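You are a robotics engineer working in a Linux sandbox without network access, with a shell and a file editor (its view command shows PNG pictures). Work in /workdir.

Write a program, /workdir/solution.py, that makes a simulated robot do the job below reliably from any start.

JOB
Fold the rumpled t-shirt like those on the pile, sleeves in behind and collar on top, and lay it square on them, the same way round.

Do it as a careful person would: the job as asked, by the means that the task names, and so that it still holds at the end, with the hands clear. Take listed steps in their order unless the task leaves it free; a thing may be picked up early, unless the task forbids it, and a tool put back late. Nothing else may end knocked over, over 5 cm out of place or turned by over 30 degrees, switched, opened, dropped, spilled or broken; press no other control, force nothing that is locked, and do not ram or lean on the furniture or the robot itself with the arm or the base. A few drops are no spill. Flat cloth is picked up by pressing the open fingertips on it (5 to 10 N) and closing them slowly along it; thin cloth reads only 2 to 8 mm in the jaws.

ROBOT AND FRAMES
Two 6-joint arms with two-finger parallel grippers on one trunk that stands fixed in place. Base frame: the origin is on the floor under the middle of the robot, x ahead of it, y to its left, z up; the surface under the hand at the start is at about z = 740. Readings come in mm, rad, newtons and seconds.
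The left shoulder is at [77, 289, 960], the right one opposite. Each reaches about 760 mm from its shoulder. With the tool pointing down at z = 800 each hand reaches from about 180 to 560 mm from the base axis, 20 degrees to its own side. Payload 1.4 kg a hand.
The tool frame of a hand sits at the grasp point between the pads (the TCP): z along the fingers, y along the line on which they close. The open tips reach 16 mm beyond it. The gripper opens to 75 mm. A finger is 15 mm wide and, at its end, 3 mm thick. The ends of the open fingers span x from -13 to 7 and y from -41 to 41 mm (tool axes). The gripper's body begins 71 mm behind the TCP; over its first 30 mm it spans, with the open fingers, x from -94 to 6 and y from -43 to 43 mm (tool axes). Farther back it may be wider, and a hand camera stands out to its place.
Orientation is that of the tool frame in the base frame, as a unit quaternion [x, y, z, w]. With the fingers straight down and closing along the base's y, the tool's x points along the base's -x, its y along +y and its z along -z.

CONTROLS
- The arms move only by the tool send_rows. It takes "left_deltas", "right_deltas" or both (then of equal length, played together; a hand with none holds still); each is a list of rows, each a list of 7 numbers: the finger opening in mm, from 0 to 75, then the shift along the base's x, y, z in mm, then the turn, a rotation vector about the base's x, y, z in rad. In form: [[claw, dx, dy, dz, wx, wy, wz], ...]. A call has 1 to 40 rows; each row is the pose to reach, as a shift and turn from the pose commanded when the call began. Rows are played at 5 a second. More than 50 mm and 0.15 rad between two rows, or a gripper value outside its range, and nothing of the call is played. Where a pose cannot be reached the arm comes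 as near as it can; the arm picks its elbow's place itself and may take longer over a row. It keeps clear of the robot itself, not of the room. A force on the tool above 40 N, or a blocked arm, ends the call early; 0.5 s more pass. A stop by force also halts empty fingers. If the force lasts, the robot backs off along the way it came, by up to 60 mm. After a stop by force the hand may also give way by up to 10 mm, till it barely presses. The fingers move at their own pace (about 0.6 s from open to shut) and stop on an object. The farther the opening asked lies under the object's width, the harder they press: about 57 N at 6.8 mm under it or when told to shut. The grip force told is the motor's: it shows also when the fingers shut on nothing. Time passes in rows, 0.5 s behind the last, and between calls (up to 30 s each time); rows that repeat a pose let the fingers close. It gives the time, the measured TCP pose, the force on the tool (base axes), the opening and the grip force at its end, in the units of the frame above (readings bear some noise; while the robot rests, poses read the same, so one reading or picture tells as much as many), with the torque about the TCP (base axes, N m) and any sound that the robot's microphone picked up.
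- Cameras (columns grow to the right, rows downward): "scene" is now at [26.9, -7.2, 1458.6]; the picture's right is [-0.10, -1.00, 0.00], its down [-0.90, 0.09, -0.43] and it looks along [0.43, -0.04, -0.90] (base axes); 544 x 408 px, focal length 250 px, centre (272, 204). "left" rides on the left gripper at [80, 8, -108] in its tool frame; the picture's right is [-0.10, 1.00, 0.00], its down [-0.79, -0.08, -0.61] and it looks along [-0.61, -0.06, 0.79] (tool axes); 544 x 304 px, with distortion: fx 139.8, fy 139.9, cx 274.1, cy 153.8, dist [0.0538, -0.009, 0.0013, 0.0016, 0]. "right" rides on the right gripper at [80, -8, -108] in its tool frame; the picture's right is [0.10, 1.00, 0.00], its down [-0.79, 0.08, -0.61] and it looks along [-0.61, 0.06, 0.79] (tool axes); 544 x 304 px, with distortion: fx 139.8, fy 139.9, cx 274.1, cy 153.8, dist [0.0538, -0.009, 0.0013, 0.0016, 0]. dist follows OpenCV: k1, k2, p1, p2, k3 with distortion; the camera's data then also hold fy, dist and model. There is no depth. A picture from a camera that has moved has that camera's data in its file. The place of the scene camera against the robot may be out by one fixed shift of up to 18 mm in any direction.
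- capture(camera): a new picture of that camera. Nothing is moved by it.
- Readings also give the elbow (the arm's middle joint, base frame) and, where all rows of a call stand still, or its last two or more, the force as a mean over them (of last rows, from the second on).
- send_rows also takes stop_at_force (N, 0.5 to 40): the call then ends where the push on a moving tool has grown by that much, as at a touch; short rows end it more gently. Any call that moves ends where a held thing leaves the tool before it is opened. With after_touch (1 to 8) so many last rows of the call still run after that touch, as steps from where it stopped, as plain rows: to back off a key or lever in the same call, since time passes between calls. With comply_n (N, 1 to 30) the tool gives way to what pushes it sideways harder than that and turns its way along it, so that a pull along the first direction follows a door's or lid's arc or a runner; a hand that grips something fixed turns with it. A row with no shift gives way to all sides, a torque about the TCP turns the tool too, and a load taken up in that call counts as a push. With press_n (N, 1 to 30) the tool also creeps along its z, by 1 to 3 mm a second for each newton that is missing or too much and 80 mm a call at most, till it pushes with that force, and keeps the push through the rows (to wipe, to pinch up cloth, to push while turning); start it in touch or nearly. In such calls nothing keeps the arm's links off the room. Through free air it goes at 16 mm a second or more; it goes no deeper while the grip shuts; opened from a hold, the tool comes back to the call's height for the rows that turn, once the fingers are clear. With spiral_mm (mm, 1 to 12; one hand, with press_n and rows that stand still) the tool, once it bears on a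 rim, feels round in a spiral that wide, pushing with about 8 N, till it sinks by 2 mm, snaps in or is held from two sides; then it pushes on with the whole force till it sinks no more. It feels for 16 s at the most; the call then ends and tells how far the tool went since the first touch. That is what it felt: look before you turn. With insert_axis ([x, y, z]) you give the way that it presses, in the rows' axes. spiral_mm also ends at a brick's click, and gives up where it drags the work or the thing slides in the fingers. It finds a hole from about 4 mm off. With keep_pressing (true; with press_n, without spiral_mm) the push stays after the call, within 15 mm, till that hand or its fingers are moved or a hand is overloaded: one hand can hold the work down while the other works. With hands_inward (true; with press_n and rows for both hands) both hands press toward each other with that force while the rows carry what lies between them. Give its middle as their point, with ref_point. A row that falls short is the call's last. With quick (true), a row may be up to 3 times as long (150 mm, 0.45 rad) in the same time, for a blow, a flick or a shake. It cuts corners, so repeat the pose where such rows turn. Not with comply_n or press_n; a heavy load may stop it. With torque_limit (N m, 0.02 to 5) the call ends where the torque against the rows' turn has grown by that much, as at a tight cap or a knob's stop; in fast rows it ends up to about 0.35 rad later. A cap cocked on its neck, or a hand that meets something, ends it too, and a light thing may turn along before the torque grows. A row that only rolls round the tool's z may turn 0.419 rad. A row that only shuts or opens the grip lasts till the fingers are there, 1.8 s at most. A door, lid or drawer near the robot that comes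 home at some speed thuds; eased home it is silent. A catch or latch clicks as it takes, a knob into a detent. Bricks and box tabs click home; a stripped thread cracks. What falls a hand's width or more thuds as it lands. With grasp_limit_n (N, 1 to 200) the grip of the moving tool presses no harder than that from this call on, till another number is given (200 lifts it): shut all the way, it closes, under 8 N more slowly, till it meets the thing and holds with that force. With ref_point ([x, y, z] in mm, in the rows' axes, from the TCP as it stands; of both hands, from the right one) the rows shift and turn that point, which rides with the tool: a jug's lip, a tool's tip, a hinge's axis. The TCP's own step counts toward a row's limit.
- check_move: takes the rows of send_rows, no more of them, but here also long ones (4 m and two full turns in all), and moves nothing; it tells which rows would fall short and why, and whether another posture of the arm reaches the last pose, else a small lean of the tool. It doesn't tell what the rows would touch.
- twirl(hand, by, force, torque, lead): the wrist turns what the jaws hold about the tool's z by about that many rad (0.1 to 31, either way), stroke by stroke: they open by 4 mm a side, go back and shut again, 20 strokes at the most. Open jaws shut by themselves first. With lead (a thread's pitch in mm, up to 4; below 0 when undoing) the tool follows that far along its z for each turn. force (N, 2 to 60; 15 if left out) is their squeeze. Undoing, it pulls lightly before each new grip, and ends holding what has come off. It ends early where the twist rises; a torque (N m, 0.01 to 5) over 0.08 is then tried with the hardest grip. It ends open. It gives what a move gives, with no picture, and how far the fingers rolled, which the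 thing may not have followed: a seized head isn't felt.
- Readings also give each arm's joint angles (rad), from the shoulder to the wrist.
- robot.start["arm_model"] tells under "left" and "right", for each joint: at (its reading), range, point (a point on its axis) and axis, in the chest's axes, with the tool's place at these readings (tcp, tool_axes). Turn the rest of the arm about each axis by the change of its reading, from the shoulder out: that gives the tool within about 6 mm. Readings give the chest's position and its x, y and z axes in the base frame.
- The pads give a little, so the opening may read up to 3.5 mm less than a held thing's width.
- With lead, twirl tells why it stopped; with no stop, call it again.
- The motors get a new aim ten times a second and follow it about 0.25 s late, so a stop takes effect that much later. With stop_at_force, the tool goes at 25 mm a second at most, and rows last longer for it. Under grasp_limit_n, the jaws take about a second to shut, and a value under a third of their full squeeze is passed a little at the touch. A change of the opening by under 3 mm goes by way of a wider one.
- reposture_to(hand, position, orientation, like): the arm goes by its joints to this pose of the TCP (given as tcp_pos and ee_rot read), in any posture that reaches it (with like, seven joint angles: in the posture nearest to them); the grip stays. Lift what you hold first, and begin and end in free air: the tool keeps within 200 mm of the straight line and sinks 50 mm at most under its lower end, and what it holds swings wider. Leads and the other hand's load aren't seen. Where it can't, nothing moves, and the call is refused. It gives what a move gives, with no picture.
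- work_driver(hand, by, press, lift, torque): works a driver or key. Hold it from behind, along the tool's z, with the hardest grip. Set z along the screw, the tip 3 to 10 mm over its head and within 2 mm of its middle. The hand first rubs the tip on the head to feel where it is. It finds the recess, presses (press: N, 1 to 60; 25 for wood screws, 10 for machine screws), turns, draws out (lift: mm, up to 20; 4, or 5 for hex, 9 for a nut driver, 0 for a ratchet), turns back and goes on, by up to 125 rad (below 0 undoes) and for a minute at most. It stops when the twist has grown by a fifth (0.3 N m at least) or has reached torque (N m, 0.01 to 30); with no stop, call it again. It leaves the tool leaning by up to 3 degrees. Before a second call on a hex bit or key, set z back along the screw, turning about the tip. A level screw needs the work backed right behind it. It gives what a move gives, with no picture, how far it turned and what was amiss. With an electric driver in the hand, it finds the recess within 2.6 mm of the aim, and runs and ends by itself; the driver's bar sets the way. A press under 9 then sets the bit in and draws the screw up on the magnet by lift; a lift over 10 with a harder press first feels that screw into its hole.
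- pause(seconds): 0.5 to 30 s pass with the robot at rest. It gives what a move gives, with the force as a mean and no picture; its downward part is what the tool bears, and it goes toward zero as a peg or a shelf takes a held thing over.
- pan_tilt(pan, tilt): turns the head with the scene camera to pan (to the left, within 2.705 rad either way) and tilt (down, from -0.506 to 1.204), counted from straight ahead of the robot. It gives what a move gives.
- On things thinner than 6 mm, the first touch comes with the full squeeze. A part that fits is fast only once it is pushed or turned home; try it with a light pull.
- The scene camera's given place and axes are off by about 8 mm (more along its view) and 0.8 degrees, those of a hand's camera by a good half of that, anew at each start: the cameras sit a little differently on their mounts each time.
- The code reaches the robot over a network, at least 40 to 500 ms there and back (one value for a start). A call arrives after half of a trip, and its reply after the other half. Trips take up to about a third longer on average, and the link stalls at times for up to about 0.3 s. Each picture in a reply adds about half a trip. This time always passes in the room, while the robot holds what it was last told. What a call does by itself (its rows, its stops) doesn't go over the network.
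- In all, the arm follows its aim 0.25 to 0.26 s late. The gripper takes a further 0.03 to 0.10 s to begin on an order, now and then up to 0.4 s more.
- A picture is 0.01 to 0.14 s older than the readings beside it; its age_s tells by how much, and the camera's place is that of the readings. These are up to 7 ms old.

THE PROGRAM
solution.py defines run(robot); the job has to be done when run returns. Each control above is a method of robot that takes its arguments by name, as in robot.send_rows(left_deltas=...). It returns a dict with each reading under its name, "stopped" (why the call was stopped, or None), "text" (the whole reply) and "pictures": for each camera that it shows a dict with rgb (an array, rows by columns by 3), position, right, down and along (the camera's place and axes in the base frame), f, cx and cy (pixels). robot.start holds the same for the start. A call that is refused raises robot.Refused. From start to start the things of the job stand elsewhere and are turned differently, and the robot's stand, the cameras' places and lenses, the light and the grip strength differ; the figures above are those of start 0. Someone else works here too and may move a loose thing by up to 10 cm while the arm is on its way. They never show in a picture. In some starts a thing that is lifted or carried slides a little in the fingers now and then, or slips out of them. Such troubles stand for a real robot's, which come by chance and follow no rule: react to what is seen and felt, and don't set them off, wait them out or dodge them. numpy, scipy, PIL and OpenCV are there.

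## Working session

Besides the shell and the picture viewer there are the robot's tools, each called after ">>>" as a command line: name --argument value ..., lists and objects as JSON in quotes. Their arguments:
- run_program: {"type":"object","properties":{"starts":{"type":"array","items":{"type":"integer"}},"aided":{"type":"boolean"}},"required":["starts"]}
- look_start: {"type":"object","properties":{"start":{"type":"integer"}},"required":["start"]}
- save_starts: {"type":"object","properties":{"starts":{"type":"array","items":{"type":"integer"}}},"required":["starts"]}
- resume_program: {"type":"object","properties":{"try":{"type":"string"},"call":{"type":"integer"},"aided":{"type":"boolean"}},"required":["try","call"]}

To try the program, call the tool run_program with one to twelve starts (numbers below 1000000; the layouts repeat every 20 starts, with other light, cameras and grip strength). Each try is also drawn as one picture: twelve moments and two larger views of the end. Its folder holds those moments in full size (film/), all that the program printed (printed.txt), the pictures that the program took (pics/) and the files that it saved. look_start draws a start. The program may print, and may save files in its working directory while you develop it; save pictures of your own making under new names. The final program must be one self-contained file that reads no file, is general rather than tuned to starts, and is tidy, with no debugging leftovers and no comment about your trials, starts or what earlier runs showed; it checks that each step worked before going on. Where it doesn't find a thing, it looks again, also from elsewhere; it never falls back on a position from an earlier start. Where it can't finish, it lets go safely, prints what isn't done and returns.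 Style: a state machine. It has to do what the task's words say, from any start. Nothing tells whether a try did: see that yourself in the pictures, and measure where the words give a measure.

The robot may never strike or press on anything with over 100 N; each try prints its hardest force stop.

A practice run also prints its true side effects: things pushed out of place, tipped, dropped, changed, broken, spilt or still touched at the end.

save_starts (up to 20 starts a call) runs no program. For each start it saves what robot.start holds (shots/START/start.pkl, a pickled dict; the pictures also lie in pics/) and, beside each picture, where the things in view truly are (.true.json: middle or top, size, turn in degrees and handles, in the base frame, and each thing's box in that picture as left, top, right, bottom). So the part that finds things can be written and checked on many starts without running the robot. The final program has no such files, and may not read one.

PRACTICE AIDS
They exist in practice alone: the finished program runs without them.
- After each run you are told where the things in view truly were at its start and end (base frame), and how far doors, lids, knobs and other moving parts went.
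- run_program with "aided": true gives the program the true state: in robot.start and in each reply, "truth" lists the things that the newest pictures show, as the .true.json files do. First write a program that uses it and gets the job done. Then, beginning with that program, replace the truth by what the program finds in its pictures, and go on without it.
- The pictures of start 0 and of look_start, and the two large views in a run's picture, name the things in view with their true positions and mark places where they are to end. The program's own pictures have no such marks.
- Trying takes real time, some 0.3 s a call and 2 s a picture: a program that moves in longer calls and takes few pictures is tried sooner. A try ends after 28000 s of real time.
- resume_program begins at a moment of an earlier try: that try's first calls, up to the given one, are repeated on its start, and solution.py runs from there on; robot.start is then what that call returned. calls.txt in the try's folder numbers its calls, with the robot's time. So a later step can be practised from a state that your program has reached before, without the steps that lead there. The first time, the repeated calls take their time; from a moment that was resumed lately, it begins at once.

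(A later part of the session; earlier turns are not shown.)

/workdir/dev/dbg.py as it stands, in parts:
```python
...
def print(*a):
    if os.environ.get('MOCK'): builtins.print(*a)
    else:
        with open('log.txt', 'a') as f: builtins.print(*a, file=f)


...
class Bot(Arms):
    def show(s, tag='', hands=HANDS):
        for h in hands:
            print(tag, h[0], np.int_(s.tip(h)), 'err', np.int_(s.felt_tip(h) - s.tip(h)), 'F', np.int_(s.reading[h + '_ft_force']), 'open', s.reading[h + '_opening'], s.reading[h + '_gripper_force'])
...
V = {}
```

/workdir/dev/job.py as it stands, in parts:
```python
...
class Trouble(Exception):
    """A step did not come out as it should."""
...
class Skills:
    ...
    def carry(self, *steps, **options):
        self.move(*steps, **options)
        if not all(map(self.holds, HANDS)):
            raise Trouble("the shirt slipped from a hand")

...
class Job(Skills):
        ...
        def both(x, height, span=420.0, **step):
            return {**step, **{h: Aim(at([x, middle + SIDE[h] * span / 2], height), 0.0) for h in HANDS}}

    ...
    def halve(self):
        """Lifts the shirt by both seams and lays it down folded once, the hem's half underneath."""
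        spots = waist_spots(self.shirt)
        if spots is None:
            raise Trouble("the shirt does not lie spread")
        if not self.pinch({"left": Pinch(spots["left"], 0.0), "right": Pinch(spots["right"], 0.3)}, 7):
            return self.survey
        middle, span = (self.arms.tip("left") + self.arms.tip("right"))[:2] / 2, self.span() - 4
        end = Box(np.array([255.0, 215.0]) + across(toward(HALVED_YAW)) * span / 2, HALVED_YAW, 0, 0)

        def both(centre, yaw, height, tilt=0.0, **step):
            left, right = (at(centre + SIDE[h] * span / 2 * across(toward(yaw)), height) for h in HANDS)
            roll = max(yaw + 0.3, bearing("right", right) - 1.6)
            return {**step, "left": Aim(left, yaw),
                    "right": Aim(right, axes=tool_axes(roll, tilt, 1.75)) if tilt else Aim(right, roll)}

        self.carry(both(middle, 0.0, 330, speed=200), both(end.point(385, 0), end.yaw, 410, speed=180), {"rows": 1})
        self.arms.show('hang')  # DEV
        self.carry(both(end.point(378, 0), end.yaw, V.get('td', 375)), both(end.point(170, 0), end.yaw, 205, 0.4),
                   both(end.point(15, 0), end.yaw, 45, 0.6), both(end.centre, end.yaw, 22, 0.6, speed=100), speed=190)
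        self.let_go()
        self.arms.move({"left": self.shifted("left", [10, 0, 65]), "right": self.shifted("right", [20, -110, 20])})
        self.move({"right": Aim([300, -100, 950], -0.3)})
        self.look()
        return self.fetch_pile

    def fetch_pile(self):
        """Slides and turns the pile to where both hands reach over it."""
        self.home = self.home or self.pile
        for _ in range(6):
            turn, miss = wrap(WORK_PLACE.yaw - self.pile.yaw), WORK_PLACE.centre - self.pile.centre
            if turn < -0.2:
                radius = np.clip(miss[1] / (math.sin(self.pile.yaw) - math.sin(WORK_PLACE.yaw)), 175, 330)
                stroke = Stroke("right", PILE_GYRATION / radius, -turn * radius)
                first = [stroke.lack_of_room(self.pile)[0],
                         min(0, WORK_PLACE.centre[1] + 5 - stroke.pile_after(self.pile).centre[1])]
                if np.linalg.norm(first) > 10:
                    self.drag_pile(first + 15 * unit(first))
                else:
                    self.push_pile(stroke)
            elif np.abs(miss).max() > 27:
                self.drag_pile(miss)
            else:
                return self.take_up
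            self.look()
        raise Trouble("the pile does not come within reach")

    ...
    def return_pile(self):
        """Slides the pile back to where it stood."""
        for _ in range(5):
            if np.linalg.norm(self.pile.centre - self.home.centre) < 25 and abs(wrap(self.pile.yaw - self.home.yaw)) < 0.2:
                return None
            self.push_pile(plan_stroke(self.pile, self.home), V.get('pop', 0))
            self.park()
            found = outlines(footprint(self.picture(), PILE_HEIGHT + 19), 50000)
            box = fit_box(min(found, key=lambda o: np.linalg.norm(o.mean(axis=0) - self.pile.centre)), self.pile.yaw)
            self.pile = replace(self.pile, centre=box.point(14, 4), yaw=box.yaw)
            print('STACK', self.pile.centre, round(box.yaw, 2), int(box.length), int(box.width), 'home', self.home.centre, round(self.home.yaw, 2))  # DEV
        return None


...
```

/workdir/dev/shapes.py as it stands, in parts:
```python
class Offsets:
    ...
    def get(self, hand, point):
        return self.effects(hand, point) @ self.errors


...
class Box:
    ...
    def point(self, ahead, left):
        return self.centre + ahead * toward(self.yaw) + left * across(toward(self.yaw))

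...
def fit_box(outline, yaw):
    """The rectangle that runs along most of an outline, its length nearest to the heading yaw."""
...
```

```bash
cd /workdir && cat dev/shapes.py && cat dev/dbg.py dev/e.py dev/mk.sh dev/sum.sh
```

```text
class Offsets:
    """Learns, from the hand cameras, how far a hand lies in the scene camera's plan view from where it is read."""

    SPREAD = np.array([20, 20] + [0.015] * 4 + [4, 4, 5, 5] * 2)  # the camera's shift and skew, each arm's own errors

    def __init__(self):
        self.sightings, self.errors = [], np.zeros(len(self.SPREAD))

    def effects(self, hand, point):
        out = toward(bearing(hand, point))
        arm = np.column_stack([np.eye(2), out, across(out)])
        skew = np.kron(np.eye(2), np.asarray(point[:2]) - [450, 0])
        return np.hstack([np.eye(2), skew, *(arm * (h == hand) for h in HANDS)]) * self.SPREAD

    def add(self, hand, point, offset, sureness):
        weight = np.linalg.inv(np.linalg.inv(sureness) + 5.0**2 * np.eye(2))
        self.sightings.append((self.effects(hand, point), offset, weight))
        for _ in range(20):
            normal, pull = np.eye(len(self.errors)), np.zeros(len(self.errors))
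            for effects, seen, weight in self.sightings:
                miss = seen - effects @ self.errors
                trusted = weight / (1 + miss @ weight @ miss / 4)
                normal += effects.T @ trusted @ effects
                pull += effects.T @ trusted @ seen
            self.errors = np.linalg.solve(normal, pull)

    def get(self, hand, point):
        return self.effects(hand, point) @ self.errors


# ---------------------------------------------------------------- shapes

SHIRT_WIDTH, SHIRT_LENGTH = 478.0, 678.0
PILE_WIDTH, PILE_LENGTH, PILE_HEIGHT = 286.0, 372.0, 39.0
PRINT_BACK = 48.0  # how far the print of a folded shirt lies behind its middle


@dataclass
class Box:
    """A rectangle on the table; its length lies along the heading yaw."""
    centre: np.ndarray
    yaw: float
    length: float
    width: float

    def point(self, ahead, left):
        return self.centre + ahead * toward(self.yaw) + left * across(toward(self.yaw))

    def local(self, points):
        return (points - self.centre) @ np.array([toward(self.yaw), across(toward(self.yaw))]).T

    def corners(self, margin=0.0):
        return np.array([self.point(a * (self.length / 2 + margin), b * (self.width / 2 + margin))
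                         for a, b in ((1, 1), (-1, 1), (-1, -1), (1, -1))])


def fit_box(outline, yaw):
    """The rectangle that runs along most of an outline, its length nearest to the heading yaw."""
    turned = math.radians(cv2.minAreaRect(np.float32(outline))[2])
    yaw += wrap(4 * (turned - yaw)) / 4
    rough = Box(outline.mean(axis=0), yaw, 0, 0)
    low, high = np.percentile(rough.local(outline), [7, 93], axis=0)

    def misses(p):
        return (np.abs(Box(p[:2], *p[2:]).local(outline)) - p[3:] / 2).max(axis=1)

    p = least_squares(misses, [*rough.point(*(low + high) / 2), yaw, *(high - low)],
                      loss="cauchy", f_scale=6.0, x_scale=[1, 1, 0.005, 1, 1]).x
    return Box(p[:2], *p[2:])


def evenly(outline):
    """The outline with a point for each mm."""
    closed = gaussian_filter1d(outline, 1.0, axis=0, mode="wrap")[[*range(len(outline)), 0]]
    way = np.concatenate([[0], np.cumsum(np.linalg.norm(np.diff(closed, axis=0), axis=1))])
    return np.column_stack([np.interp(np.arange(way[-1]), way, c) for c in closed.T])


def fit_line(points):
    """A point on the line, its direction from the first point to the last, and how far the points stray."""
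    middle = points.mean(axis=0)
    direction = np.linalg.svd(points - middle, full_matrices=False)[2][0]
    direction *= np.sign(direction @ (points[-1] - points[0]))
    return middle, direction, float(np.std((points - middle) @ across(direction)))


def crossing(p, d, q, e):
    return p + d * ((q - p) @ across(e)) / (d @ across(e))


@dataclass
class Side:
    """A side of the shirt: its hem corner and the directions up the side seam and into the cloth."""
    corner: np.ndarray
    up: np.ndarray
    inward: np.ndarray
    stray: float
    beyond: np.ndarray  # the outline from the corner on, up the seam and round the sleeve


def find_sides(outline):
    """The square corners of an outline from which a straight edge as long as a side seam starts, straightest first."""
    line, sides = evenly(outline), []
    before, after = line - np.roll(line, 35, 0), np.roll(line, -35, 0) - line
    bend = np.arctan2(np.sum(across(before) * after, axis=1), np.sum(before * after, axis=1))
    for i in np.flatnonzero((bend > 1.0) & (bend == maximum_filter1d(bend, 71, mode="wrap"))):
        for way in (1, -1):
            path = line[(i + way * np.arange(len(line))) % len(line)]
            hem, foot, seam = fit_line(path[-8:-50:-1]), fit_line(path[8:80]), fit_line(path[10:310])
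            if abs(hem[1] @ foot[1]) < 0.45:
                sides.append(Side(crossing(*hem[:2], *foot[:2]), seam[1], way * across(seam[1]), seam[2], path))
    return sorted(sides, key=lambda side: side.stray)


def find_print(picture, height, within):
    """The middle of the orange block printed on the chest, if it shows inside this outline."""
    ink = np.clip(-picture.plan(picture.tint, height), 0, 1) * (depth_in(filled(within)) > 8)
    blurred = cv2.GaussianBlur(np.float32(ink), (0, 0), 15 / CELL)
    if blurred.max() < 0.27:
        return None
    near = np.linalg.norm(PLAN - PLAN.reshape(-1, 2)[blurred.argmax()], axis=2) < 50
    block = np.clip(ink - 0.8 * blurred.max(), 0, 0.4 * blurred.max()) * near
    return np.average(PLAN.reshape(-1, 2), axis=0, weights=block.ravel())


def footprint(picture, height):
    """The plan view of what stands this high, free of what its height adds in a slanting view."""
    both = picture.cloth_at(height - 5) & picture.cloth_at(5)
    return cv2.morphologyEx(np.uint8(both), cv2.MORPH_OPEN, disc(6)) > 0


def find_pile(picture, shirt=None):
    """The top shirt of the pile, heading toward its collar; the loose shirt's outline helps where the two touch."""
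    found = outlines(footprint(picture, PILE_HEIGHT), 50000)
    if shirt is not None:
        found += outlines(footprint(picture, PILE_HEIGHT) & (depth_in(filled(shirt)) < -10), 50000)
    for outline in found:
        box = max((fit_box(outline, yaw) for yaw in (0, math.pi / 2)), key=lambda b: b.length)
        beyond = (np.abs(box.local(outline)) - [box.length / 2, box.width / 2]).max()
        if abs(box.length - 342) > 30 or abs(box.width - 275) > 30 or beyond > 30:
            continue
        middle = find_print(picture, PILE_HEIGHT, box.corners(-30))
        if middle is not None:
            yaw = wrap(box.yaw + math.pi * (box.local(middle)[0] > 0))
            return Box(middle + PRINT_BACK * toward(yaw), yaw, PILE_LENGTH, PILE_WIDTH)
    return None


def print_yaw(picture, height, middle, about):
    """The heading from the print to the collar: across it, the print's lines blur least."""
    ink = np.clip(-picture.plan(picture.tint, height) - 0.1, 0, 0.3)
    ahead, left = np.mgrid[-55:75:CELL, -70:70:CELL]
    yaws = about + np.linspace(-0.3, 0.3, 61)
    profiles = [sample(ink, Box(middle, yaw, 0, 0).point(ahead[..., None], left[..., None])).sum(axis=1) for yaw in yaws]
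    return float(yaws[np.argmax([np.sum(np.diff(p) ** 2) for p in profiles])])


def find_shirt(picture, pile):
    """The outline of the cloth that lies beside the pile."""
    corners = pile.corners(20)
    shadows = hit(picture.place, np.array([at(c, PILE_HEIGHT) for c in corners]) - picture.place, 4)
    hidden = filled(cv2.convexHull(np.float32([*corners, *shadows]))[:, 0])
    found = outlines(picture.cloth_at(4) & ~hidden, 15000)
    return found[0] if found else None


def way_out(depth, start, direction):
    """How far it is from a point in a shape to its edge."""
    return float(np.argmax(sample(depth, start + np.arange(600)[:, None] * direction) < 0))


def rear_edge(depth, inside, yaw, half_width):
    """The straight edge behind a point in a shape, as a frame that heads into the shape, and how far it strays."""
    starts = [Box(inside, yaw, 0, 0).point(0, left) for left in np.linspace(-half_width, half_width, 17)]
    middle, along, stray = fit_line(np.array([p - way_out(depth, p, -toward(yaw)) * toward(yaw) for p in starts]))
    return Box(middle, heading(-across(along)), 0, 0), stray


def hem_spots(shirt):
    """Where to pinch the two corners of the hem: the foot of the straightest seam and the corner a hem's length on."""
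    sides = find_sides(shirt)
    for side in sides[:1]:
        hem = side.beyond[::-1]
        for other in sides:
            if abs(np.argmin(np.linalg.norm(hem - other.corner, axis=1)) - SHIRT_WIDTH) < 60:
                spots = [s.beyond[0] + 32 * unit(s.beyond[40] + s.beyond[-40] - 2 * s.beyond[0]) for s in (side, other)]
                return dict(zip(HANDS, sorted(spots, key=lambda p: -p[1])))
    return None


def waist_spots(shirt):
    """Where to pinch the two seams of a shirt spread with its hem toward the robot, to fold it to the pile's length."""
    depth = depth_in(filled(shirt))
    near = shirt[shirt[:, 0] < shirt[:, 0].min() + 250]
    hem, stray = rear_edge(depth, (near.min(axis=0) + near.max(axis=0)) / 2, 0.0, 175)
    waist, left = hem.point(V.get('waist', 300), 0), across(toward(hem.yaw))
    seams = {hand: way_out(depth, waist, SIDE[hand] * left) for hand in HANDS}
    print('waist', hem.centre, round(hem.yaw, 2), round(stray, 1), seams)  # DEV
    if stray > 15 or abs(hem.yaw) > 0.3 or min(seams.values()) < 160 or not 380 < sum(seams.values()) < 580:
        return None
    return {hand: waist + SIDE[hand] * (min(seams[hand], SHIRT_WIDTH / 2) - 22) * left for hand in HANDS}


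def find_halved(picture, shirt, yaw):
    """A shirt folded once, print up: a frame in the middle of its fold, as long as the shirt's upper half."""
    depth, middle = depth_in(filled(shirt)), find_print(picture, 8, shirt)
    if middle is None:
        return None
    fold, stray = rear_edge(depth, middle - 40 * toward(yaw), yaw, 130)
    ahead, left = fold.local(middle)
    fold.centre = fold.point(0, left)
    outline = fold.local(shirt)
    tips = [outline[np.abs(outline[:, 1] - side * 75) < 30, 0].max(initial=0) for side in (1, -1)]
    fold.length = float(np.mean(tips))
    print('halved', fold.centre, round(fold.yaw, 2), 'stray', round(stray, 1), 'print', int(ahead), 'tips', np.array(tips), 'seams', [way_out(depth, fold.point(50, 0), s * across(toward(fold.yaw))) for s in (1, -1)], 'sh', way_out(depth, fold.point(30, -139), toward(fold.yaw)) + 30)  # DEV
    return fold if stray < 10 and abs(wrap(fold.yaw - yaw)) < 0.3 else None


@dataclass
class Packet:
    """How the folded shirt lies on the pile, in the pile's frame."""
    shift: np.ndarray  # of its print from that of the shirt below
    far: np.ndarray  # how far its left edge lies beyond the pile's, near the fold and near the shoulder
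    beyond: float  # how far anything lies beyond the pile's edges
    creases: float


def find_packet(picture, pile):
    top = PILE_HEIGHT + 16
    middle = find_print(picture, top, Box(pile.point(-PRINT_BACK, 0), pile.yaw, 220, 220).corners())
    if middle is None:
        return None
    seen = [o for o in outlines(footprint(picture, top + 3), 30000) if sample(filled(o), pile.centre) > 0]
    if not seen:
        return None
    depth, left = depth_in(filled(seen[0])), across(toward(pile.yaw))
    far = [np.mean([way_out(depth, pile.point(ahead + step, 0), left) for step in (-25, 0, 25)]) for ahead in (-120, 90)]
    beyond = (np.abs(pile.local(seen[0])) - [pile.length / 2, pile.width / 2]).max()
    shade = cv2.GaussianBlur(picture.plan(np.log(picture.light), top), (0, 0), 3 / CELL)
    slope = np.hypot(*np.gradient(shade)) / CELL
    plain = filled(Box(pile.point(-25, 15), pile.yaw, 270, 200).corners()) & (depth > 15)
    plain &= ~filled(Box(middle + 12 * toward(pile.yaw), pile.yaw, 135, 150).corners())
    plain &= depth_in(picture.plan(picture.tint, top) > -0.3) > 10
    creases = float(np.sqrt(np.mean(slope[plain] ** 2)) * 1000) if plain.any() else math.inf
    return Packet(pile.local(middle) + [PRINT_BACK, 0], np.array(far) - pile.width / 2, float(beyond), creases)


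# ---------------------------------------------------------------- sliding the pile

PILE_GYRATION = 20500.0  # mm²: a push that passes the middle at a distance d bends its way by d / this per mm
FACES = {"fold": 0.0, "right": math.pi / 2, "left": -math.pi / 2}  # the heading of a push on each face


@dataclass
class Stroke:
    """A push square on one face of the pile, so far to the left of the face's middle, that moves it by way."""
    face: str
    aside: float
    way: float

    def pile_after(self, pile, share=1.0):
        turn = -self.aside * self.way * share / PILE_GYRATION
        chord = self.way * share * np.sinc(turn / 2 / math.pi)
        return replace(pile, centre=pile.centre + chord * toward(pile.yaw + FACES[self.face] + turn / 2),
                       yaw=pile.yaw + turn)

    def finger(self, pile, share, gap):
        """Where the finger is, gap off the face, and the heading of its push."""
        pile = self.pile_after(pile, share)
        push = replace(pile, yaw=pile.yaw + FACES[self.face])
        return push.point(-(pile.length if self.face == "fold" else pile.width) / 2 - gap, self.aside), push.yaw

    def lack_of_room(self, pile):
        """By how much the finger would come too near to the robot, and too far from it."""
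        path = np.array([self.finger(pile, share, gap)[0] for share, gap in ((0, 45), (0.35, 0), (0.7, 0), (1, 0))])
        return np.maximum([255 - path[:, 0].min(), np.linalg.norm(path - arm_foot("right"), axis=1).max() - 520], 0)


def plan_stroke(pile, goal):
    """The first of the one or two strokes that bring the pile nearest to the goal."""
    def misses(p, faces):
        moved, lacks = pile, []
        for stroke in (Stroke(face, *p[2 * i:2 * i + 2]) for i, face in enumerate(faces)):
            lacks += [*3 * stroke.lack_of_room(moved), 0.03 * stroke.aside]
            moved = stroke.pile_after(moved)
        return np.array([*(moved.centre - goal.centre), 150 * wrap(moved.yaw - goal.yaw), *lacks])

    plans = []
    for faces in [(a,) for a in FACES] + [(a, b) for a, b in product(FACES, FACES) if a != b]:
        high = np.ravel([[80 if face == "fold" else 115, 330] for face in faces])
        low = np.ravel([[-aside, 15] for aside in high[::2]])
        fit = least_squares(misses, [0, 80] * len(faces), bounds=(low, high), args=(faces,), max_nfev=30)
        plans.append((np.linalg.norm(fit.fun) + 14 * len(faces), Stroke(faces[0], *fit.x[:2])))
    return min(plans, key=lambda plan: plan[0])[1]
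import time
T0 = time.time()
np.set_printoptions(precision=1, suppress=True, linewidth=200)
SIG = np.array([[317.2, 103.4, 963.5, 307.9, -128.8, 987.9], [304.5, 138.2, 997.9, 311.2, -127.4, 963.7], [319.5, 98.1, 963.7, 300.6, -145.6, 1005.0], [307.1, 130.4, 963.4, 317.5, -104.7, 963.4], [257.9, 93.8, 1014.8, 300.7, -145.7, 985.7], [320.5, 101.1, 963.2, 343.8, -194.7, 963.2], [262.8, 78.8, 1001.2, 350.6, -182.3, 963.4], [255.1, 97.1, 1017.7, 314.6, -115.6, 963.0], [302.7, 144.1, 963.1, 257.3, -94.1, 1018.6], [306.3, 133.7, 963.1, 266.2, -59.6, 963.3], [283.3, 177.3, 998.0, 272.1, -25.4, 963.6], [256.2, 94.2, 1009.5, 339.1, -203.3, 963.1], [353.1, 179.0, 963.4, 319.6, -100.5, 963.4], [310.6, 122.2, 998.7, 249.1, -111.6, 1025.0], [324.3, 87.0, 963.3, 302.3, -141.6, 963.5], [272.0, 40.4, 963.1, 293.7, -265.2, 1009.1], [317.0, 107.1, 985.0, 292.1, -161.6, 985.8], [316.4, 114.2, 962.8, 314.2, -116.4, 963.3], [321.1, 95.9, 963.2, 300.9, -145.5, 1003.3], [315.4, 110.0, 963.4, 312.1, -120.2, 963.4]])
def layout(robot): return int(np.argmin(np.linalg.norm(SIG - (robot.start['left_tcp_pos'] + robot.start['right_tcp_pos']), axis=1)))
import builtins, os
def print(*a):
    if os.environ.get('MOCK'): builtins.print(*a)
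    else:
        with open('log.txt', 'a') as f: builtins.print(*a, file=f)


def balls(hand, tip, axes):
    q=joint_angles(hand,tip,axes);out=np.array([*toward(-SIDE[hand]*q[0]),0]);up=np.array([0,0,1.])
    sh=np.array([*arm_foot(hand),SHOULDER_Z])+20*out;el=sh+UPPER_ARM*(math.sin(q[1])*out+math.cos(q[1])*up)
    pitch=q[3]+q[1]+q[2]-math.pi/2;w=tip-182.3*axes[:,2]-41*axes[:,0];pj=w-74*(math.cos(pitch)*out-math.sin(pitch)*up)
    T=lambda *v:tip+axes@(np.array(v,float)-TIP)
    return np.array([sh,(sh+el)/2,el,(el+pj)/2,(el+3*pj)/4,pj,w,T(-44,0,-125),T(-44,0,-85),T(90,0,-112),T(-15,0,-35)])
RAD=np.array([65,55,70,55,55,60,65,55,62,38,40.])
class Bot(Arms):
    def show(s, tag='', hands=HANDS):
        for h in hands:
            print(tag, h[0], np.int_(s.tip(h)), 'err', np.int_(s.felt_tip(h) - s.tip(h)), 'F', np.int_(s.reading[h + '_ft_force']), 'open', s.reading[h + '_opening'], s.reading[h + '_gripper_force'])
    def send(s, rows, **kw):
        for h in rows[0]:
            last = joint_angles(h, s.tip(h), s.turn[h])
            for r in rows:
                q = joint_angles(h, *r[h][:2]); m = slack(h, *r[h][:2])
                if m < 0: print('  unreachable', h, r[h][0], round(m, 2), np.degrees(q))
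                elif np.abs(q - last).max() > 0.36: print('  JUMP', h, r[h][0], np.degrees(q - last))
                last = q
        if len(rows[0]) == 2:
            G = np.array([np.linalg.norm(balls('left', *r['left'][:2])[:, None] - balls('right', *r['right'][:2]), axis=2) - RAD[:, None] - RAD for r in rows])
            i = np.unravel_index(G.argmin(), G.shape)
            if G.min() < 25: print('  GAP', int(G.min()), np.array(i), rows[i[0]]['left'][0], rows[i[0]]['right'][0])
        for h in rows[0]:
            low = min(balls(h, *r[h][:2])[9, 2] for r in rows) - 30
            if low < 785: print('  CAMLOW', h, int(low), rows[-1][h][0])
        ok = super().send(rows, **kw)
        extra = [l for l in s.reading['text'].split('\n') if not l.startswith(('time_s', 'left_', 'right_', 'chest', 'head', 'left joints', 'right joints', 'stops so far'))]
        if extra: print('  NOTE', extra)
        if not ok: s.show('stop')
        return ok
    def told(s, cam, r):
        if cam != 'scene': return
        for t in r.get('truth', []):
            if 'neck' in t: print('  truth', np.int_(t['own_corners']).tolist(), 'neck', np.int_(t['neck']).tolist(), 'top', t['top_z'])
        P = sorted([t for t in r.get('truth', []) if 'neck' not in t], key=lambda t: -t['centre'][2])
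        if P: print('  PILE', [(np.int_(t['centre']).tolist(), t['yaw'] + 90) for t in P])
V = {}
def variant(robot):
    v = layout(robot) % 12
    V.update(lean=[0, 0.6][v % 2], opl=[50, 72][v // 2 % 2], press=[8, 13][v // 6], sweep=[5, 15, 28][v % 3], pop=[0, 75][v // 3 % 2], tight=[4, 12][(v + 1) // 2 % 2])
    print('VAR', V)
cd /workdir; cat dev/arms.py dev/sight.py dev/shapes.py dev/dbg.py dev/e.py dev/job.py > solution.py; MOCK=1 python3 dev/mock.py "$@" > /tmp/mock.txt 2>&1; grep -E "unreach|JUMP|FAST|TIME|Error|line|FAIL|GAP|CAMLOW" /tmp/mock.txt | awk '!s[$0]++' | head -40; date
for d in $(ls -d /workdir/runs/$1_* | sort -V); do echo -n "${d##*start}: "; grep -E "$2" $d/log.txt | sed -E 's/(\.[0-9]{2})[0-9]+/\1/g; s/np.float64//g; s/array//g; s/ +/ /g' | cut -c1-${3:-170} | paste -s -d'|'; done; date
```

```bash
cd /workdir && python3 - <<'E'
s=open('dev/job.py').read()
s=s.replace("""        self.carry(both(middle, 0.0, 330, speed=200), both(end.point(385, 0), end.yaw, 410, speed=180), {"rows": 1})
        self.arms.show('hang')  # DEV
        self.carry(both(end.point(378, 0), end.yaw, V.get('td', 375)),""","""        travel = min(385.0, 385.0 - 0.9 * (span - 385))
        self.carry(both(middle, 0.0, 330, speed=200), both(end.point(travel, 0), end.yaw, 410, speed=180), {"rows": 1})
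        self.arms.show('hang')  # DEV
        print('hang span', span, travel)  # DEV
        self.carry(both(end.point(travel - 7, 0), end.yaw, V.get('td', 375)),""")
s=s.replace("175, 330)","175, 240)")
s=s.replace("""            box = fit_box(min(found""","""            if not found:
                raise Trouble("the pile is not in sight")
            box = fit_box(min(found""")
open('dev/job.py','w').write(s)
E
sh dev/mk.sh 16; grep -E "hang span|waist|halved" /tmp/mock.txt; sh dev/sum.sh 017 "span|waist|halved" 200
```

```text
  CAMLOW left 747 [673.4  84.4 742. ]
  CAMLOW right 783 [ 649.5 -257.   742. ]
  CAMLOW left 763 [673.4  84.4 775. ]
  CAMLOW left 772 [333.8 220.2 742. ]
  CAMLOW left 766 [ 329.9 -350.6  805. ]
  CAMLOW left 779 [ 332.6 -332.5  805. ]
TIME 136.69999999999996
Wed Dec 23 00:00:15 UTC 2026
waist [253.9  -5. ] 0.01 3.4 {'left': 207.0, 'right': 240.0}
hang span 398.00128036418977 373.2988476722292
halved [451.8 306.9] -1.24 stray 1.2 print 165 tips [337.6 388.9] seams [197.0, 257.0] sh 364.0
0: VAR {'span': 420, 'hf': 440}|waist left 207|waist right 245|halved [451.8 286.4] -1.22 1.54 print 160.14 334.16 seams 255 196 edge 332 len 362.58
1: VAR {'span': 420, 'hf': 470}|waist left 208|waist right 240|halved [444.3 296.9] -1.20 1.57 print 189.11 348.61 seams 251 202 edge 365 len 390.63
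3: VAR {'span': 420, 'hf': 470}|waist left 225|waist right 248|halved [447.9 315.5] -1.28 0.68 print 150.71 231.03 seams 253 237 edge 329 len 353.48
6: VAR {'span': 420, 'hf': 440}|waist left 229|waist right 226|halved [473.4 302.5] -1.22 1.11 print 139.97 345.88 seams 251 224 edge 324 len 354.57
7: VAR {'span': 420, 'hf': 470}|waist left 202|waist right 219|halved [441.4 304.7] -1.24 1.13 print 173.97 347.54 seams 239 215 edge 349 len 383.05
8: VAR {'span': 420, 'hf': 440}|waist left 79|waist right 122
9: VAR {'span': 420, 'hf': 470}|waist left 196|waist right 224
10: VAR {'span': 420, 'hf': 440}|waist left 210|waist right 213|halved [252.2 125. ] -1.27 1.10e-14 print 572.76 368.27 seams 0 0 edge 22 len 778.53
11: VAR {'span': 420, 'hf': 470}|waist left 222|waist right 229|halved [443.6 324.4] -1.29 2.01 print 178.53 332.36 seams 244 226 edge 345 len 364.53
14: VAR {'span': 420, 'hf': 440}|waist left 208|waist right 247|halved [456.9 312.8] -1.24 2.03 print 175.93 322.59 seams 245 232 edge 361 len 388.11
16: VAR {'span': 420, 'hf': 440}|waist left 209|waist right 242|halved [448.7 305. ] -1.22 2.03 print 177.34 384.19 seams 255 200 edge 362 len 387.15
17: VAR {'span': 420, 'hf': 470}|waist left 216|waist right 238|halved [438.9 292.8] -1.28 1.94 print 148.83 284.96 seams 237 219 edge 326 len 355.91
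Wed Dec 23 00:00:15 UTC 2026
```

>>> run_program --starts '[0,1,14,3,16,17,6,7,8,9,10,11]' --aided true

```text
start 0: the program ran to its end; ended at 250 s after 116 calls; force stops 0; side effects: shirt pile was pushed out of place; picture: runs/018_start0/film.png
truly, at the start (base frame, mm): blue t-shirt middle [454.0, 0.0, 753.0], its own corners (two of the hem, then the upper outer ends) [[685.0, 111.0, 742.0], [616.0, -321.0, 742.0], [287.0, -79.0, 741.0], [340.0, -78.0, 751.0]], the middle of its top edge [347.0, 169.0, 747.0], 46% lying open
truly, at the end (base frame, mm): blue t-shirt middle [597.0, -612.0, 793.0], its own corners (two of the hem, then the upper outer ends) [[748.0, -491.0, 781.0], [744.0, -630.0, 781.0], [672.0, -584.0, 780.0], [614.0, -616.0, 780.0]], the middle of its top edge [743.0, -562.0, 786.0], 28% lying open

start 1: the program ran to its end; ended at 128 s after 51 calls; force stops 1, the hardest at 45 N; side effects: shirt pile was pushed out of place; work shirt is still touched; picture: runs/018_start1/film.png
truly, at the start (base frame, mm): blue t-shirt middle [454.0, 5.0, 753.0], its own corners (two of the hem, then the upper outer ends) [[681.0, 125.0, 742.0], [627.0, -310.0, 742.0], [290.0, -80.0, 741.0], [342.0, -77.0, 751.0]], the middle of its top edge [340.0, 170.0, 747.0], 46% lying open
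truly, at the end (base frame, mm): blue t-shirt middle [497.0, 154.0, 751.0], its own corners (two of the hem, then the upper outer ends) [[769.0, 65.0, 742.0], [345.0, -68.0, 742.0], [342.0, 27.0, 767.0], [697.0, 249.0, 741.0]], the middle of its top edge [569.0, 41.0, 746.0], 46% lying open; folded blue t-shirt middle [522.0, -339.0, 749.0], turned -155.0 degrees; folded blue t-shirt middle [535.0, -334.0, 769.0], turned -153.0 degrees

start 14: the program ran to its end; ended at 239 s after 114 calls; force stops 0; side effects: shirt pile was pushed out of place; picture: runs/018_start14/film.png
truly, at the start (base frame, mm): blue t-shirt middle [411.0, 14.0, 753.0], its own corners (two of the hem, then the upper outer ends) [[651.0, 105.0, 742.0], [544.0, -320.0, 742.0], [237.0, -50.0, 741.0], [290.0, -54.0, 751.0]], the middle of its top edge [318.0, 191.0, 747.0], 46% lying open
truly, at the end (base frame, mm): blue t-shirt middle [596.0, -653.0, 790.0], its own corners (two of the hem, then the upper outer ends) [[695.0, -527.0, 781.0], [732.0, -633.0, 781.0], [692.0, -634.0, 780.0], [605.0, -651.0, 781.0]], the middle of its top edge [751.0, -590.0, 784.0], 30% lying open

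start 3: the program ran to its end; ended at 124 s after 51 calls; force stops 1, the hardest at 47 N; side effects: shirt pile was pushed out of place; work shirt is still touched; picture: runs/018_start3/film.png
truly, at the start (base frame, mm): blue t-shirt middle [385.0, 79.0, 753.0], its own corners (two of the hem, then the upper outer ends) [[630.0, 154.0, 742.0], [496.0, -263.0, 742.0], [208.0, 26.0, 741.0], [260.0, 20.0, 751.0]], the middle of its top edge [304.0, 262.0, 747.0], 46% lying open; folded blue t-shirt middle [393.0, -491.0, 769.0], turned -93.0 degrees
truly, at the end (base frame, mm): blue t-shirt middle [467.0, 158.0, 752.0], its own corners (two of the hem, then the upper outer ends) [[714.0, 98.0, 743.0], [309.0, -59.0, 742.0], [337.0, 28.0, 753.0], [662.0, 195.0, 745.0]], the middle of its top edge [535.0, 34.0, 747.0], 40% lying open; folded blue t-shirt middle [496.0, -349.0, 749.0], turned -155.0 degrees; folded blue t-shirt middle [510.0, -345.0, 769.0], turned -152.0 degrees

start 16: the program ran to its end; ended at 120 s after 51 calls; force stops 1, the hardest at 40 N; side effects: shirt pile was pushed out of place; work shirt is still touched; picture: runs/018_start16/film.png
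truly, at the start (base frame, mm): blue t-shirt middle [448.0, 31.0, 753.0], its own corners (two of the hem, then the upper outer ends) [[671.0, 158.0, 742.0], [631.0, -278.0, 742.0], [286.0, -59.0, 741.0], [339.0, -54.0, 751.0]], the middle of its top edge [329.0, 192.0, 747.0], 46% lying open
truly, at the end (base frame, mm): blue t-shirt middle [481.0, 187.0, 753.0], its own corners (two of the hem, then the upper outer ends) [[773.0, 118.0, 742.0], [352.0, -54.0, 742.0], [288.0, 67.0, 744.0], [671.0, 304.0, 741.0]], the middle of its top edge [439.0, 216.0, 746.0], 43% lying open; folded blue t-shirt middle [521.0, -335.0, 749.0], turned -156.0 degrees; folded blue t-shirt middle [534.0, -331.0, 769.0], turned -154.0 degrees

start 17: the program ran to its end; ended at 92 s after 46 calls; force stops 1, the hardest at 40 N; side effects: shirt pile was pushed out of place; work shirt is still touched; picture: runs/018_start17/film.png
truly, at the start (base frame, mm): blue t-shirt middle [453.0, 25.0, 753.0], its own corners (two of the hem, then the upper outer ends) [[698.0, 103.0, 742.0], [569.0, -316.0, 742.0], [277.0, -30.0, 741.0], [329.0, -37.0, 751.0]], the middle of its top edge [370.0, 207.0, 747.0], 46% lying open
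truly, at the end (base frame, mm): blue t-shirt middle [483.0, 167.0, 755.0], its own corners (two of the hem, then the upper outer ends) [[703.0, 133.0, 742.0], [331.0, -91.0, 743.0], [310.0, 23.0, 754.0], [678.0, 313.0, 741.0]], the middle of its top edge [534.0, 96.0, 746.0], 41% lying open; folded blue t-shirt middle [512.0, -368.0, 749.0], turned -157.0 degrees; folded blue t-shirt middle [526.0, -363.0, 769.0], turned -155.0 degrees

start 6: the program ran to its end; ended at 106 s after 49 calls; force stops 1, the hardest at 51 N; side effects: shirt pile was pushed out of place; work shirt is still touched; picture: runs/018_start6/film.png
truly, at the start (base frame, mm): blue t-shirt middle [374.0, 7.0, 753.0], its own corners (two of the hem, then the upper outer ends) [[605.0, 119.0, 742.0], [537.0, -314.0, 742.0], [207.0, -73.0, 741.0], [260.0, -71.0, 751.0]], the middle of its top edge [266.0, 175.0, 747.0], 46% lying open; folded blue t-shirt middle [422.0, -524.0, 769.0], turned -87.0 degrees; folded blue t-shirt middle [427.0, -530.0, 749.0], turned -90.0 degrees
truly, at the end (base frame, mm): blue t-shirt middle [473.0, 144.0, 751.0], its own corners (two of the hem, then the upper outer ends) [[698.0, 30.0, 742.0], [297.0, -75.0, 742.0], [313.0, 4.0, 783.0], [647.0, 219.0, 745.0]], the middle of its top edge [560.0, 35.0, 747.0], 47% lying open; folded blue t-shirt middle [510.0, -357.0, 749.0], turned -158.0 degrees; folded blue t-shirt middle [523.0, -353.0, 769.0], turned -156.0 degrees

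start 7: the program ran to its end; ended at 243 s after 114 calls; force stops 1, the hardest at 40 N; side effects: shirt pile was pushed out of place; picture: runs/018_start7/film.png
truly, at the start (base frame, mm): blue t-shirt middle [475.0, 52.0, 753.0], its own corners (two of the hem, then the upper outer ends) [[710.0, 153.0, 742.0], [624.0, -276.0, 742.0], [305.0, -21.0, 741.0], [357.0, -22.0, 751.0]], the middle of its top edge [374.0, 224.0, 747.0], 45% lying open
truly, at the end (base frame, mm): blue t-shirt middle [531.0, -340.0, 794.0], its own corners (two of the hem, then the upper outer ends) [[754.0, -414.0, 781.0], [685.0, -507.0, 781.0], [577.0, -274.0, 805.0], [469.0, -375.0, 780.0]], the middle of its top edge [470.0, -315.0, 804.0], 28% lying open

start 8: the program ran to its end; ended at 115 s after 51 calls; force stops 1, the hardest at 53 N; side effects: shirt pile was pushed out of place; work shirt is still touched; picture: runs/018_start8/film.png
truly, at the start (base frame, mm): blue t-shirt middle [445.0, 0.0, 753.0], its own corners (two of the hem, then the upper outer ends) [[680.0, 104.0, 742.0], [597.0, -326.0, 742.0], [276.0, -74.0, 741.0], [328.0, -74.0, 751.0]], the middle of its top edge [343.0, 172.0, 747.0], 45% lying open
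truly, at the end (base frame, mm): blue t-shirt middle [456.0, 147.0, 752.0], its own corners (two of the hem, then the upper outer ends) [[664.0, 106.0, 742.0], [347.0, -46.0, 741.0], [355.0, 35.0, 773.0], [667.0, 219.0, 741.0]], the middle of its top edge [503.0, -1.0, 747.0], 41% lying open; folded blue t-shirt middle [531.0, -360.0, 749.0], turned -158.0 degrees; folded blue t-shirt middle [545.0, -355.0, 769.0], turned -156.0 degrees

start 9: the program ran to its end; ended at 115 s after 56 calls; force stops 1, the hardest at 58 N; side effects: shirt pile was pushed out of place; work shirt is still touched; picture: runs/018_start9/film.png
truly, at the start (base frame, mm): blue t-shirt middle [395.0, 51.0, 753.0], its own corners (two of the hem, then the upper outer ends) [[626.0, 163.0, 742.0], [557.0, -270.0, 742.0], [228.0, -28.0, 741.0], [281.0, -27.0, 751.0]], the middle of its top edge [287.0, 220.0, 747.0], 46% lying open
truly, at the end (base frame, mm): blue t-shirt middle [446.0, 132.0, 751.0], its own corners (two of the hem, then the upper outer ends) [[696.0, 86.0, 742.0], [278.0, -1.0, 742.0], [322.0, 33.0, 745.0], [730.0, 160.0, 741.0]], the middle of its top edge [478.0, -56.0, 742.0], 43% lying open; folded blue t-shirt middle [511.0, -370.0, 749.0], turned -145.0 degrees; folded blue t-shirt middle [516.0, -377.0, 769.0], turned -148.0 degrees

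start 10: the program ran to its end; ended at 192 s after 84 calls; force stops 0; side effects: shirt pile was pushed out of place; picture: runs/018_start10/film.png
truly, at the start (base frame, mm): blue t-shirt middle [377.0, 112.0, 753.0], its own corners (two of the hem, then the upper outer ends) [[596.0, 245.0, 742.0], [569.0, -192.0, 742.0], [218.0, 16.0, 741.0], [270.0, 23.0, 751.0]], the middle of its top edge [253.0, 269.0, 747.0], 45% lying open; folded blue t-shirt middle [419.0, -412.0, 769.0], turned -96.0 degrees
truly, at the end (base frame, mm): blue t-shirt middle [520.0, -350.0, 787.0], its own corners (two of the hem, then the upper outer ends) [[758.0, -456.0, 744.0], [587.0, -572.0, 781.0], [543.0, -340.0, 787.0], [500.0, -263.0, 780.0]], the middle of its top edge [552.0, -388.0, 787.0], 34% lying open; folded blue t-shirt middle [541.0, -390.0, 769.0], turned -143.0 degrees; folded blue t-shirt middle [528.0, -393.0, 749.0], turned -145.0 degrees

start 11: the program ran to its end; ended at 117 s after 56 calls; force stops 1, the hardest at 45 N; side effects: shirt pile was pushed out of place; work shirt is still touched; picture: runs/018_start11/film.png
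truly, at the start (base frame, mm): blue t-shirt middle [431.0, 34.0, 753.0], its own corners (two of the hem, then the upper outer ends) [[674.0, 115.0, 742.0], [550.0, -306.0, 742.0], [255.0, -23.0, 741.0], [307.0, -28.0, 751.0]], the middle of its top edge [346.0, 215.0, 747.0], 46% lying open; folded blue t-shirt middle [467.0, -554.0, 769.0], turned -89.0 degrees; folded blue t-shirt middle [473.0, -562.0, 749.0], turned -92.0 degrees
truly, at the end (base frame, mm): blue t-shirt middle [474.0, 161.0, 750.0], its own corners (two of the hem, then the upper outer ends) [[722.0, 81.0, 742.0], [304.0, -57.0, 742.0], [337.0, 36.0, 745.0], [683.0, 235.0, 741.0]], the middle of its top edge [544.0, 22.0, 746.0], 46% lying open; folded blue t-shirt middle [530.0, -347.0, 769.0], turned -156.0 degrees; folded blue t-shirt middle [548.0, -369.0, 749.0], turned -160.0 degrees
```

```bash
cd /workdir && sh dev/sum.sh 018 "VAR|FAIL|NOTE" 230; cat runs/018_start1/log.txt | cut -c1-220
```

```text
0: VAR {'lean': 0, 'opl': 50, 'press': 8, 'sweep': 5, 'pop': 0, 'tight': 4}| NOTE ['stopped in row 10 (right hand): the held thing left the tool; the commanded pose is now the measured one']
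1: VAR {'lean': 0.6, 'opl': 50, 'press': 8, 'sweep': 15, 'pop': 0, 'tight': 12}| NOTE ['stopped in row 4 (left hand): the force on the tool passed its limit at 45 N (the readings are from after the stop); the commanded pose is now the measured one']|FAIL take_up stopped in row 4 (left hand): the force on the tool passed its limit at 45 N (the readings are from after the stop); the commanded pose is now the measured one
3: VAR {'lean': 0.6, 'opl': 72, 'press': 8, 'sweep': 5, 'pop': 75, 'tight': 4}| NOTE ['stopped in row 3 (left hand): the force on the tool passed its limit at 47 N (the readings are from after the stop); the commanded pose is now the measured one']|FAIL take_up stopped in row 3 (left hand): the force on the tool passed its limit at 47 N (the readings are from after the stop); the commanded pose is now the measured one
6: VAR {'lean': 0, 'opl': 72, 'press': 13, 'sweep': 5, 'pop': 0, 'tight': 12}| NOTE ['stopped in row 3 (left hand): the force on the tool passed its limit at 51 N (the readings are from after the stop); the commanded pose is now the measured one']|FAIL take_up stopped in row 3 (left hand): the force on the tool passed its limit at 51 N (the readings are from after the stop); the commanded pose is now the measured one
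7: VAR {'lean': 0.6, 'opl': 72, 'press': 13, 'sweep': 15, 'pop': 0, 'tight': 4}| NOTE ['stopped in row 9 (right hand): the force on the tool passed its limit at 40 N (the readings are from after the stop); the commanded pose is now the measured one']
8: VAR {'lean': 0, 'opl': 50, 'press': 13, 'sweep': 28, 'pop': 0, 'tight': 4}| NOTE ['stopped in row 5 (left hand): the force on the tool passed its limit at 53 N (the readings are from after the stop); the commanded pose is now the measured one']|FAIL take_up stopped in row 5 (left hand): the force on the tool passed its limit at 53 N (the readings are from after the stop); the commanded pose is now the measured one
9: VAR {'lean': 0.6, 'opl': 50, 'press': 13, 'sweep': 5, 'pop': 75, 'tight': 12}| NOTE ['stopped in row 4 (left hand): the force on the tool passed its limit at 58 N (the readings are from after the stop); the commanded pose is now the measured one']|FAIL take_up stopped in row 4 (left hand): the force on the tool passed its limit at 58 N (the readings are from after the stop); the commanded pose is now the measured one
10: VAR {'lean': 0, 'opl': 72, 'press': 13, 'sweep': 15, 'pop': 75, 'tight': 12}|FAIL return_pile an arm fell short
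11: VAR {'lean': 0.6, 'opl': 72, 'press': 13, 'sweep': 28, 'pop': 75, 'tight': 4}| NOTE ['stopped in row 4 (left hand): the force on the tool passed its limit at 45 N (the readings are from after the stop); the commanded pose is now the measured one']|FAIL take_up stopped in row 4 (left hand): the force on the tool passed its limit at 45 N (the readings are from after the stop); the commanded pose is now the measured one
14: VAR {'lean': 0, 'opl': 72, 'press': 8, 'sweep': 28, 'pop': 0, 'tight': 12}
16: VAR {'lean': 0, 'opl': 50, 'press': 8, 'sweep': 15, 'pop': 75, 'tight': 4}| NOTE ['stopped in row 4 (left hand): the force on the tool passed its limit at 40 N (the readings are from after the stop); the commanded pose is now the measured one']|FAIL take_up stopped in row 4 (left hand): the force on the tool passed its limit at 40 N (the readings are from after the stop); the commanded pose is now the measured one
17: VAR {'lean': 0.6, 'opl': 50, 'press': 8, 'sweep': 28, 'pop': 75, 'tight': 12}| NOTE ['left hand out of reach, approached as far as the arm can: row 8 (row 8: the arm is stretched; short by 0.0 mm and 0.0 rad)']| NOTE ['stopped in row 3 (left hand): the force on the tool passed its limit at 40 N (the readings are from after the stop); the commanded pose is now the measured one']|FAIL take_up stopped in row 3 (left hand): the force on the tool passed its limit at 40 N (the readings are from after the stop); the commanded pose is now the measured one
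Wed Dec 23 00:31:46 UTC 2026
VAR {'lean': 0.6, 'opl': 50, 'press': 8, 'sweep': 15, 'pop': 0, 'tight': 12}
  truth [[681, 125, 742], [627, -310, 742], [290, -80, 741], [342, -77, 751]] neck [340, 170, 747] top 791.0
  PILE [([446, -553, 769], -4.0), ([451, -566, 749], -6.0)]
LOOK [ 449.4 -576.7] -0.08 t 4.2
mounts {'left': array([4.5, 2. , 5.5]), 'right': array([ 4. ,  1. , -6.5])}
  truth [[681, 125, 742], [627, -310, 742], [290, -80, 741], [342, -77, 751]] neck [340, 170, 747] top 791.0
  PILE [([446, -553, 769], -4.0), ([451, -566, 749], -6.0)]
  moved 0.0
  reg l [0. 0.] [-6.5  0.7] 1.0
  reg r [-4.6  0.8] [ -4.9 -10.1] 1.0
  CAMLOW left 748 [673.4  91.  742. ]
press l [673  90 742] err [ 3 -2  7] F [-8  2  6] open 60.0 0.1
press r [ 636 -276  742] err [-5  1  6] F [ 3 -1  6] open 60.0 0.1
  CAMLOW left 748 [673.4  91.  742. ]
closed l [704  73 749] err [0 0 0] F [ 2 -2 10] open 2.7 55.6
closed r [ 643 -269  748] err [0 0 0] F [ 3  2 11] open 3.0 40.5
  CAMLOW left 754 [673.4  91.  775. ]
up l [673  90 775] err [-11   6 -21] F [ 7 -4  0] open 2.7 55.7
up r [ 636 -276  775] err [ -3   0 -12] F [ 5  1 -2] open 3.0 40.6
  truth [[274, 231, 747], [285, -220, 742], [667, -222, 741], [595, 309, 742]] neck [504, -2, 742] top 783.0
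  PILE [([446, -553, 769], -4.0), ([451, -566, 749], -6.0)]
LOOK [ 449.4 -576.7] -0.08 t 50.9
  reg l [-5.9 -0.7] [-12.6   2.1] 0.99
  reg r [-7.3 -5.9] [ -8.2 -24. ] 1.0
waist [236.5  -3. ] 0.03 1.1 {'left': 230.0, 'right': 242.0}
  truth [[274, 231, 747], [285, -220, 742], [667, -222, 741], [595, 309, 742]] neck [504, -2, 742] top 783.0
  PILE [([446, -553, 769], -4.0), ([451, -566, 749], -6.0)]
  moved 0.0
  reg l [-10.    0.1] [-23.3   3.4] 1.0
  reg r [ -6.5 -11.8] [-12.7 -14.7] 1.0
press l [572 195 742] err [-25  12  -3] F [ 1  2 25] open 60.0 0.1
press r [ 562 -189  742] err [-11  -9   0] F [ 4  0 14] open 59.7 0.1
closed l [550 202 742] err [0 0 0] F [ 2 -2  9] open 3.0 54.5
closed r [ 552 -194  742] err [0 0 0] F [ 4  1 11] open 3.4 54.8
up l [572 195 775] err [-5  6 -9] F [ 1  0 -2] open 3.0 55.2
up r [ 562 -189  775] err [ 5  0 -8] F [-3  0  0] open 3.4 55.1
hang l [ 741  -30 1150] err [  2   5 -10] F [-8  4  0] open 3.0 55.3
hang r [ 367 -146 1150] err [ 3 -5 -9] F [2 0 1] open 3.4 54.8
hang span 392.45692526108695 378.28876726502176
  truth [[769, 65, 742], [344, -68, 742], [341, 27, 767], [697, 249, 741]] neck [568, 41, 746] top 796.0
  PILE [([446, -553, 769], -4.0), ([451, -566, 749], -6.0)]
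LOOK [ 449.4 -576.7] -0.08 t 90.1
STROKE right 85 232 -> [ 569.2 -388.4] -1.05
push0 r [ 356 -741  749] err [3 0 0] F [ 1 -3  8] open 0.0 42.2
push1 r [ 405 -374  753] err [-1 -5 -7] F [-5  0  2] open 0.0 42.1
  truth [[769, 65, 742], [344, -68, 742], [341, 27, 767], [697, 249, 741]] neck [568, 41, 746] top 796.0
LOOK [ 570.3 -376.9] -1.12 t 106.8
DRAG [-55.3  31.9]
drag r [ 511 -326  776] err [27 -8  0] F [ 5 -3 12] open 74.5 0.1
  truth [[769, 65, 742], [344, -68, 742], [341, 27, 767], [697, 249, 741]] neck [568, 41, 746] top 796.0
LOOK [ 534.4 -350.6] -1.11 t 118.0
halved [451.3 298.9] -1.23 stray 2.0 print 114 tips [355.8 358.7] seams [253.0, 258.0] sh 357.0
  truth [[769, 65, 742], [344, -68, 742], [341, 27, 767], [697, 249, 741]] neck [568, 41, 746] top 796.0
  PILE [([535, -334, 769], -63.0), ([522, -339, 749], -65.0)]
  moved 0.0
  reg l [-10.8  -0.7] [-5.6  1.1] 1.0
  reg r [ -6.6 -10.7] [  0.1 -15.5] 1.0
  CAMLOW left 772 [342.4 224.2 742. ]
  NOTE ['stopped in row 4 (left hand): the force on the tool passed its limit at 45 N (the readings are from after the stop); the commanded pose is now the measured one']
stop l [348 220 747] err [0 0 0] F [-1  1  8] open 49.4 0.1
stop r [416   5 749] err [0 0 0] F [-1 -1  2] open 74.5 0.0
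FAIL take_up stopped in row 4 (left hand): the force on the tool passed its limit at 45 N (the readings are from after the stop); the commanded pose is now the measured one
  truth [[769, 65, 742], [345, -68, 742], [342, 27, 767], [697, 249, 741]] neck [569, 41, 746] top 796.0
  PILE [([535, -334, 769], -63.0), ([522, -339, 749], -65.0)]
```

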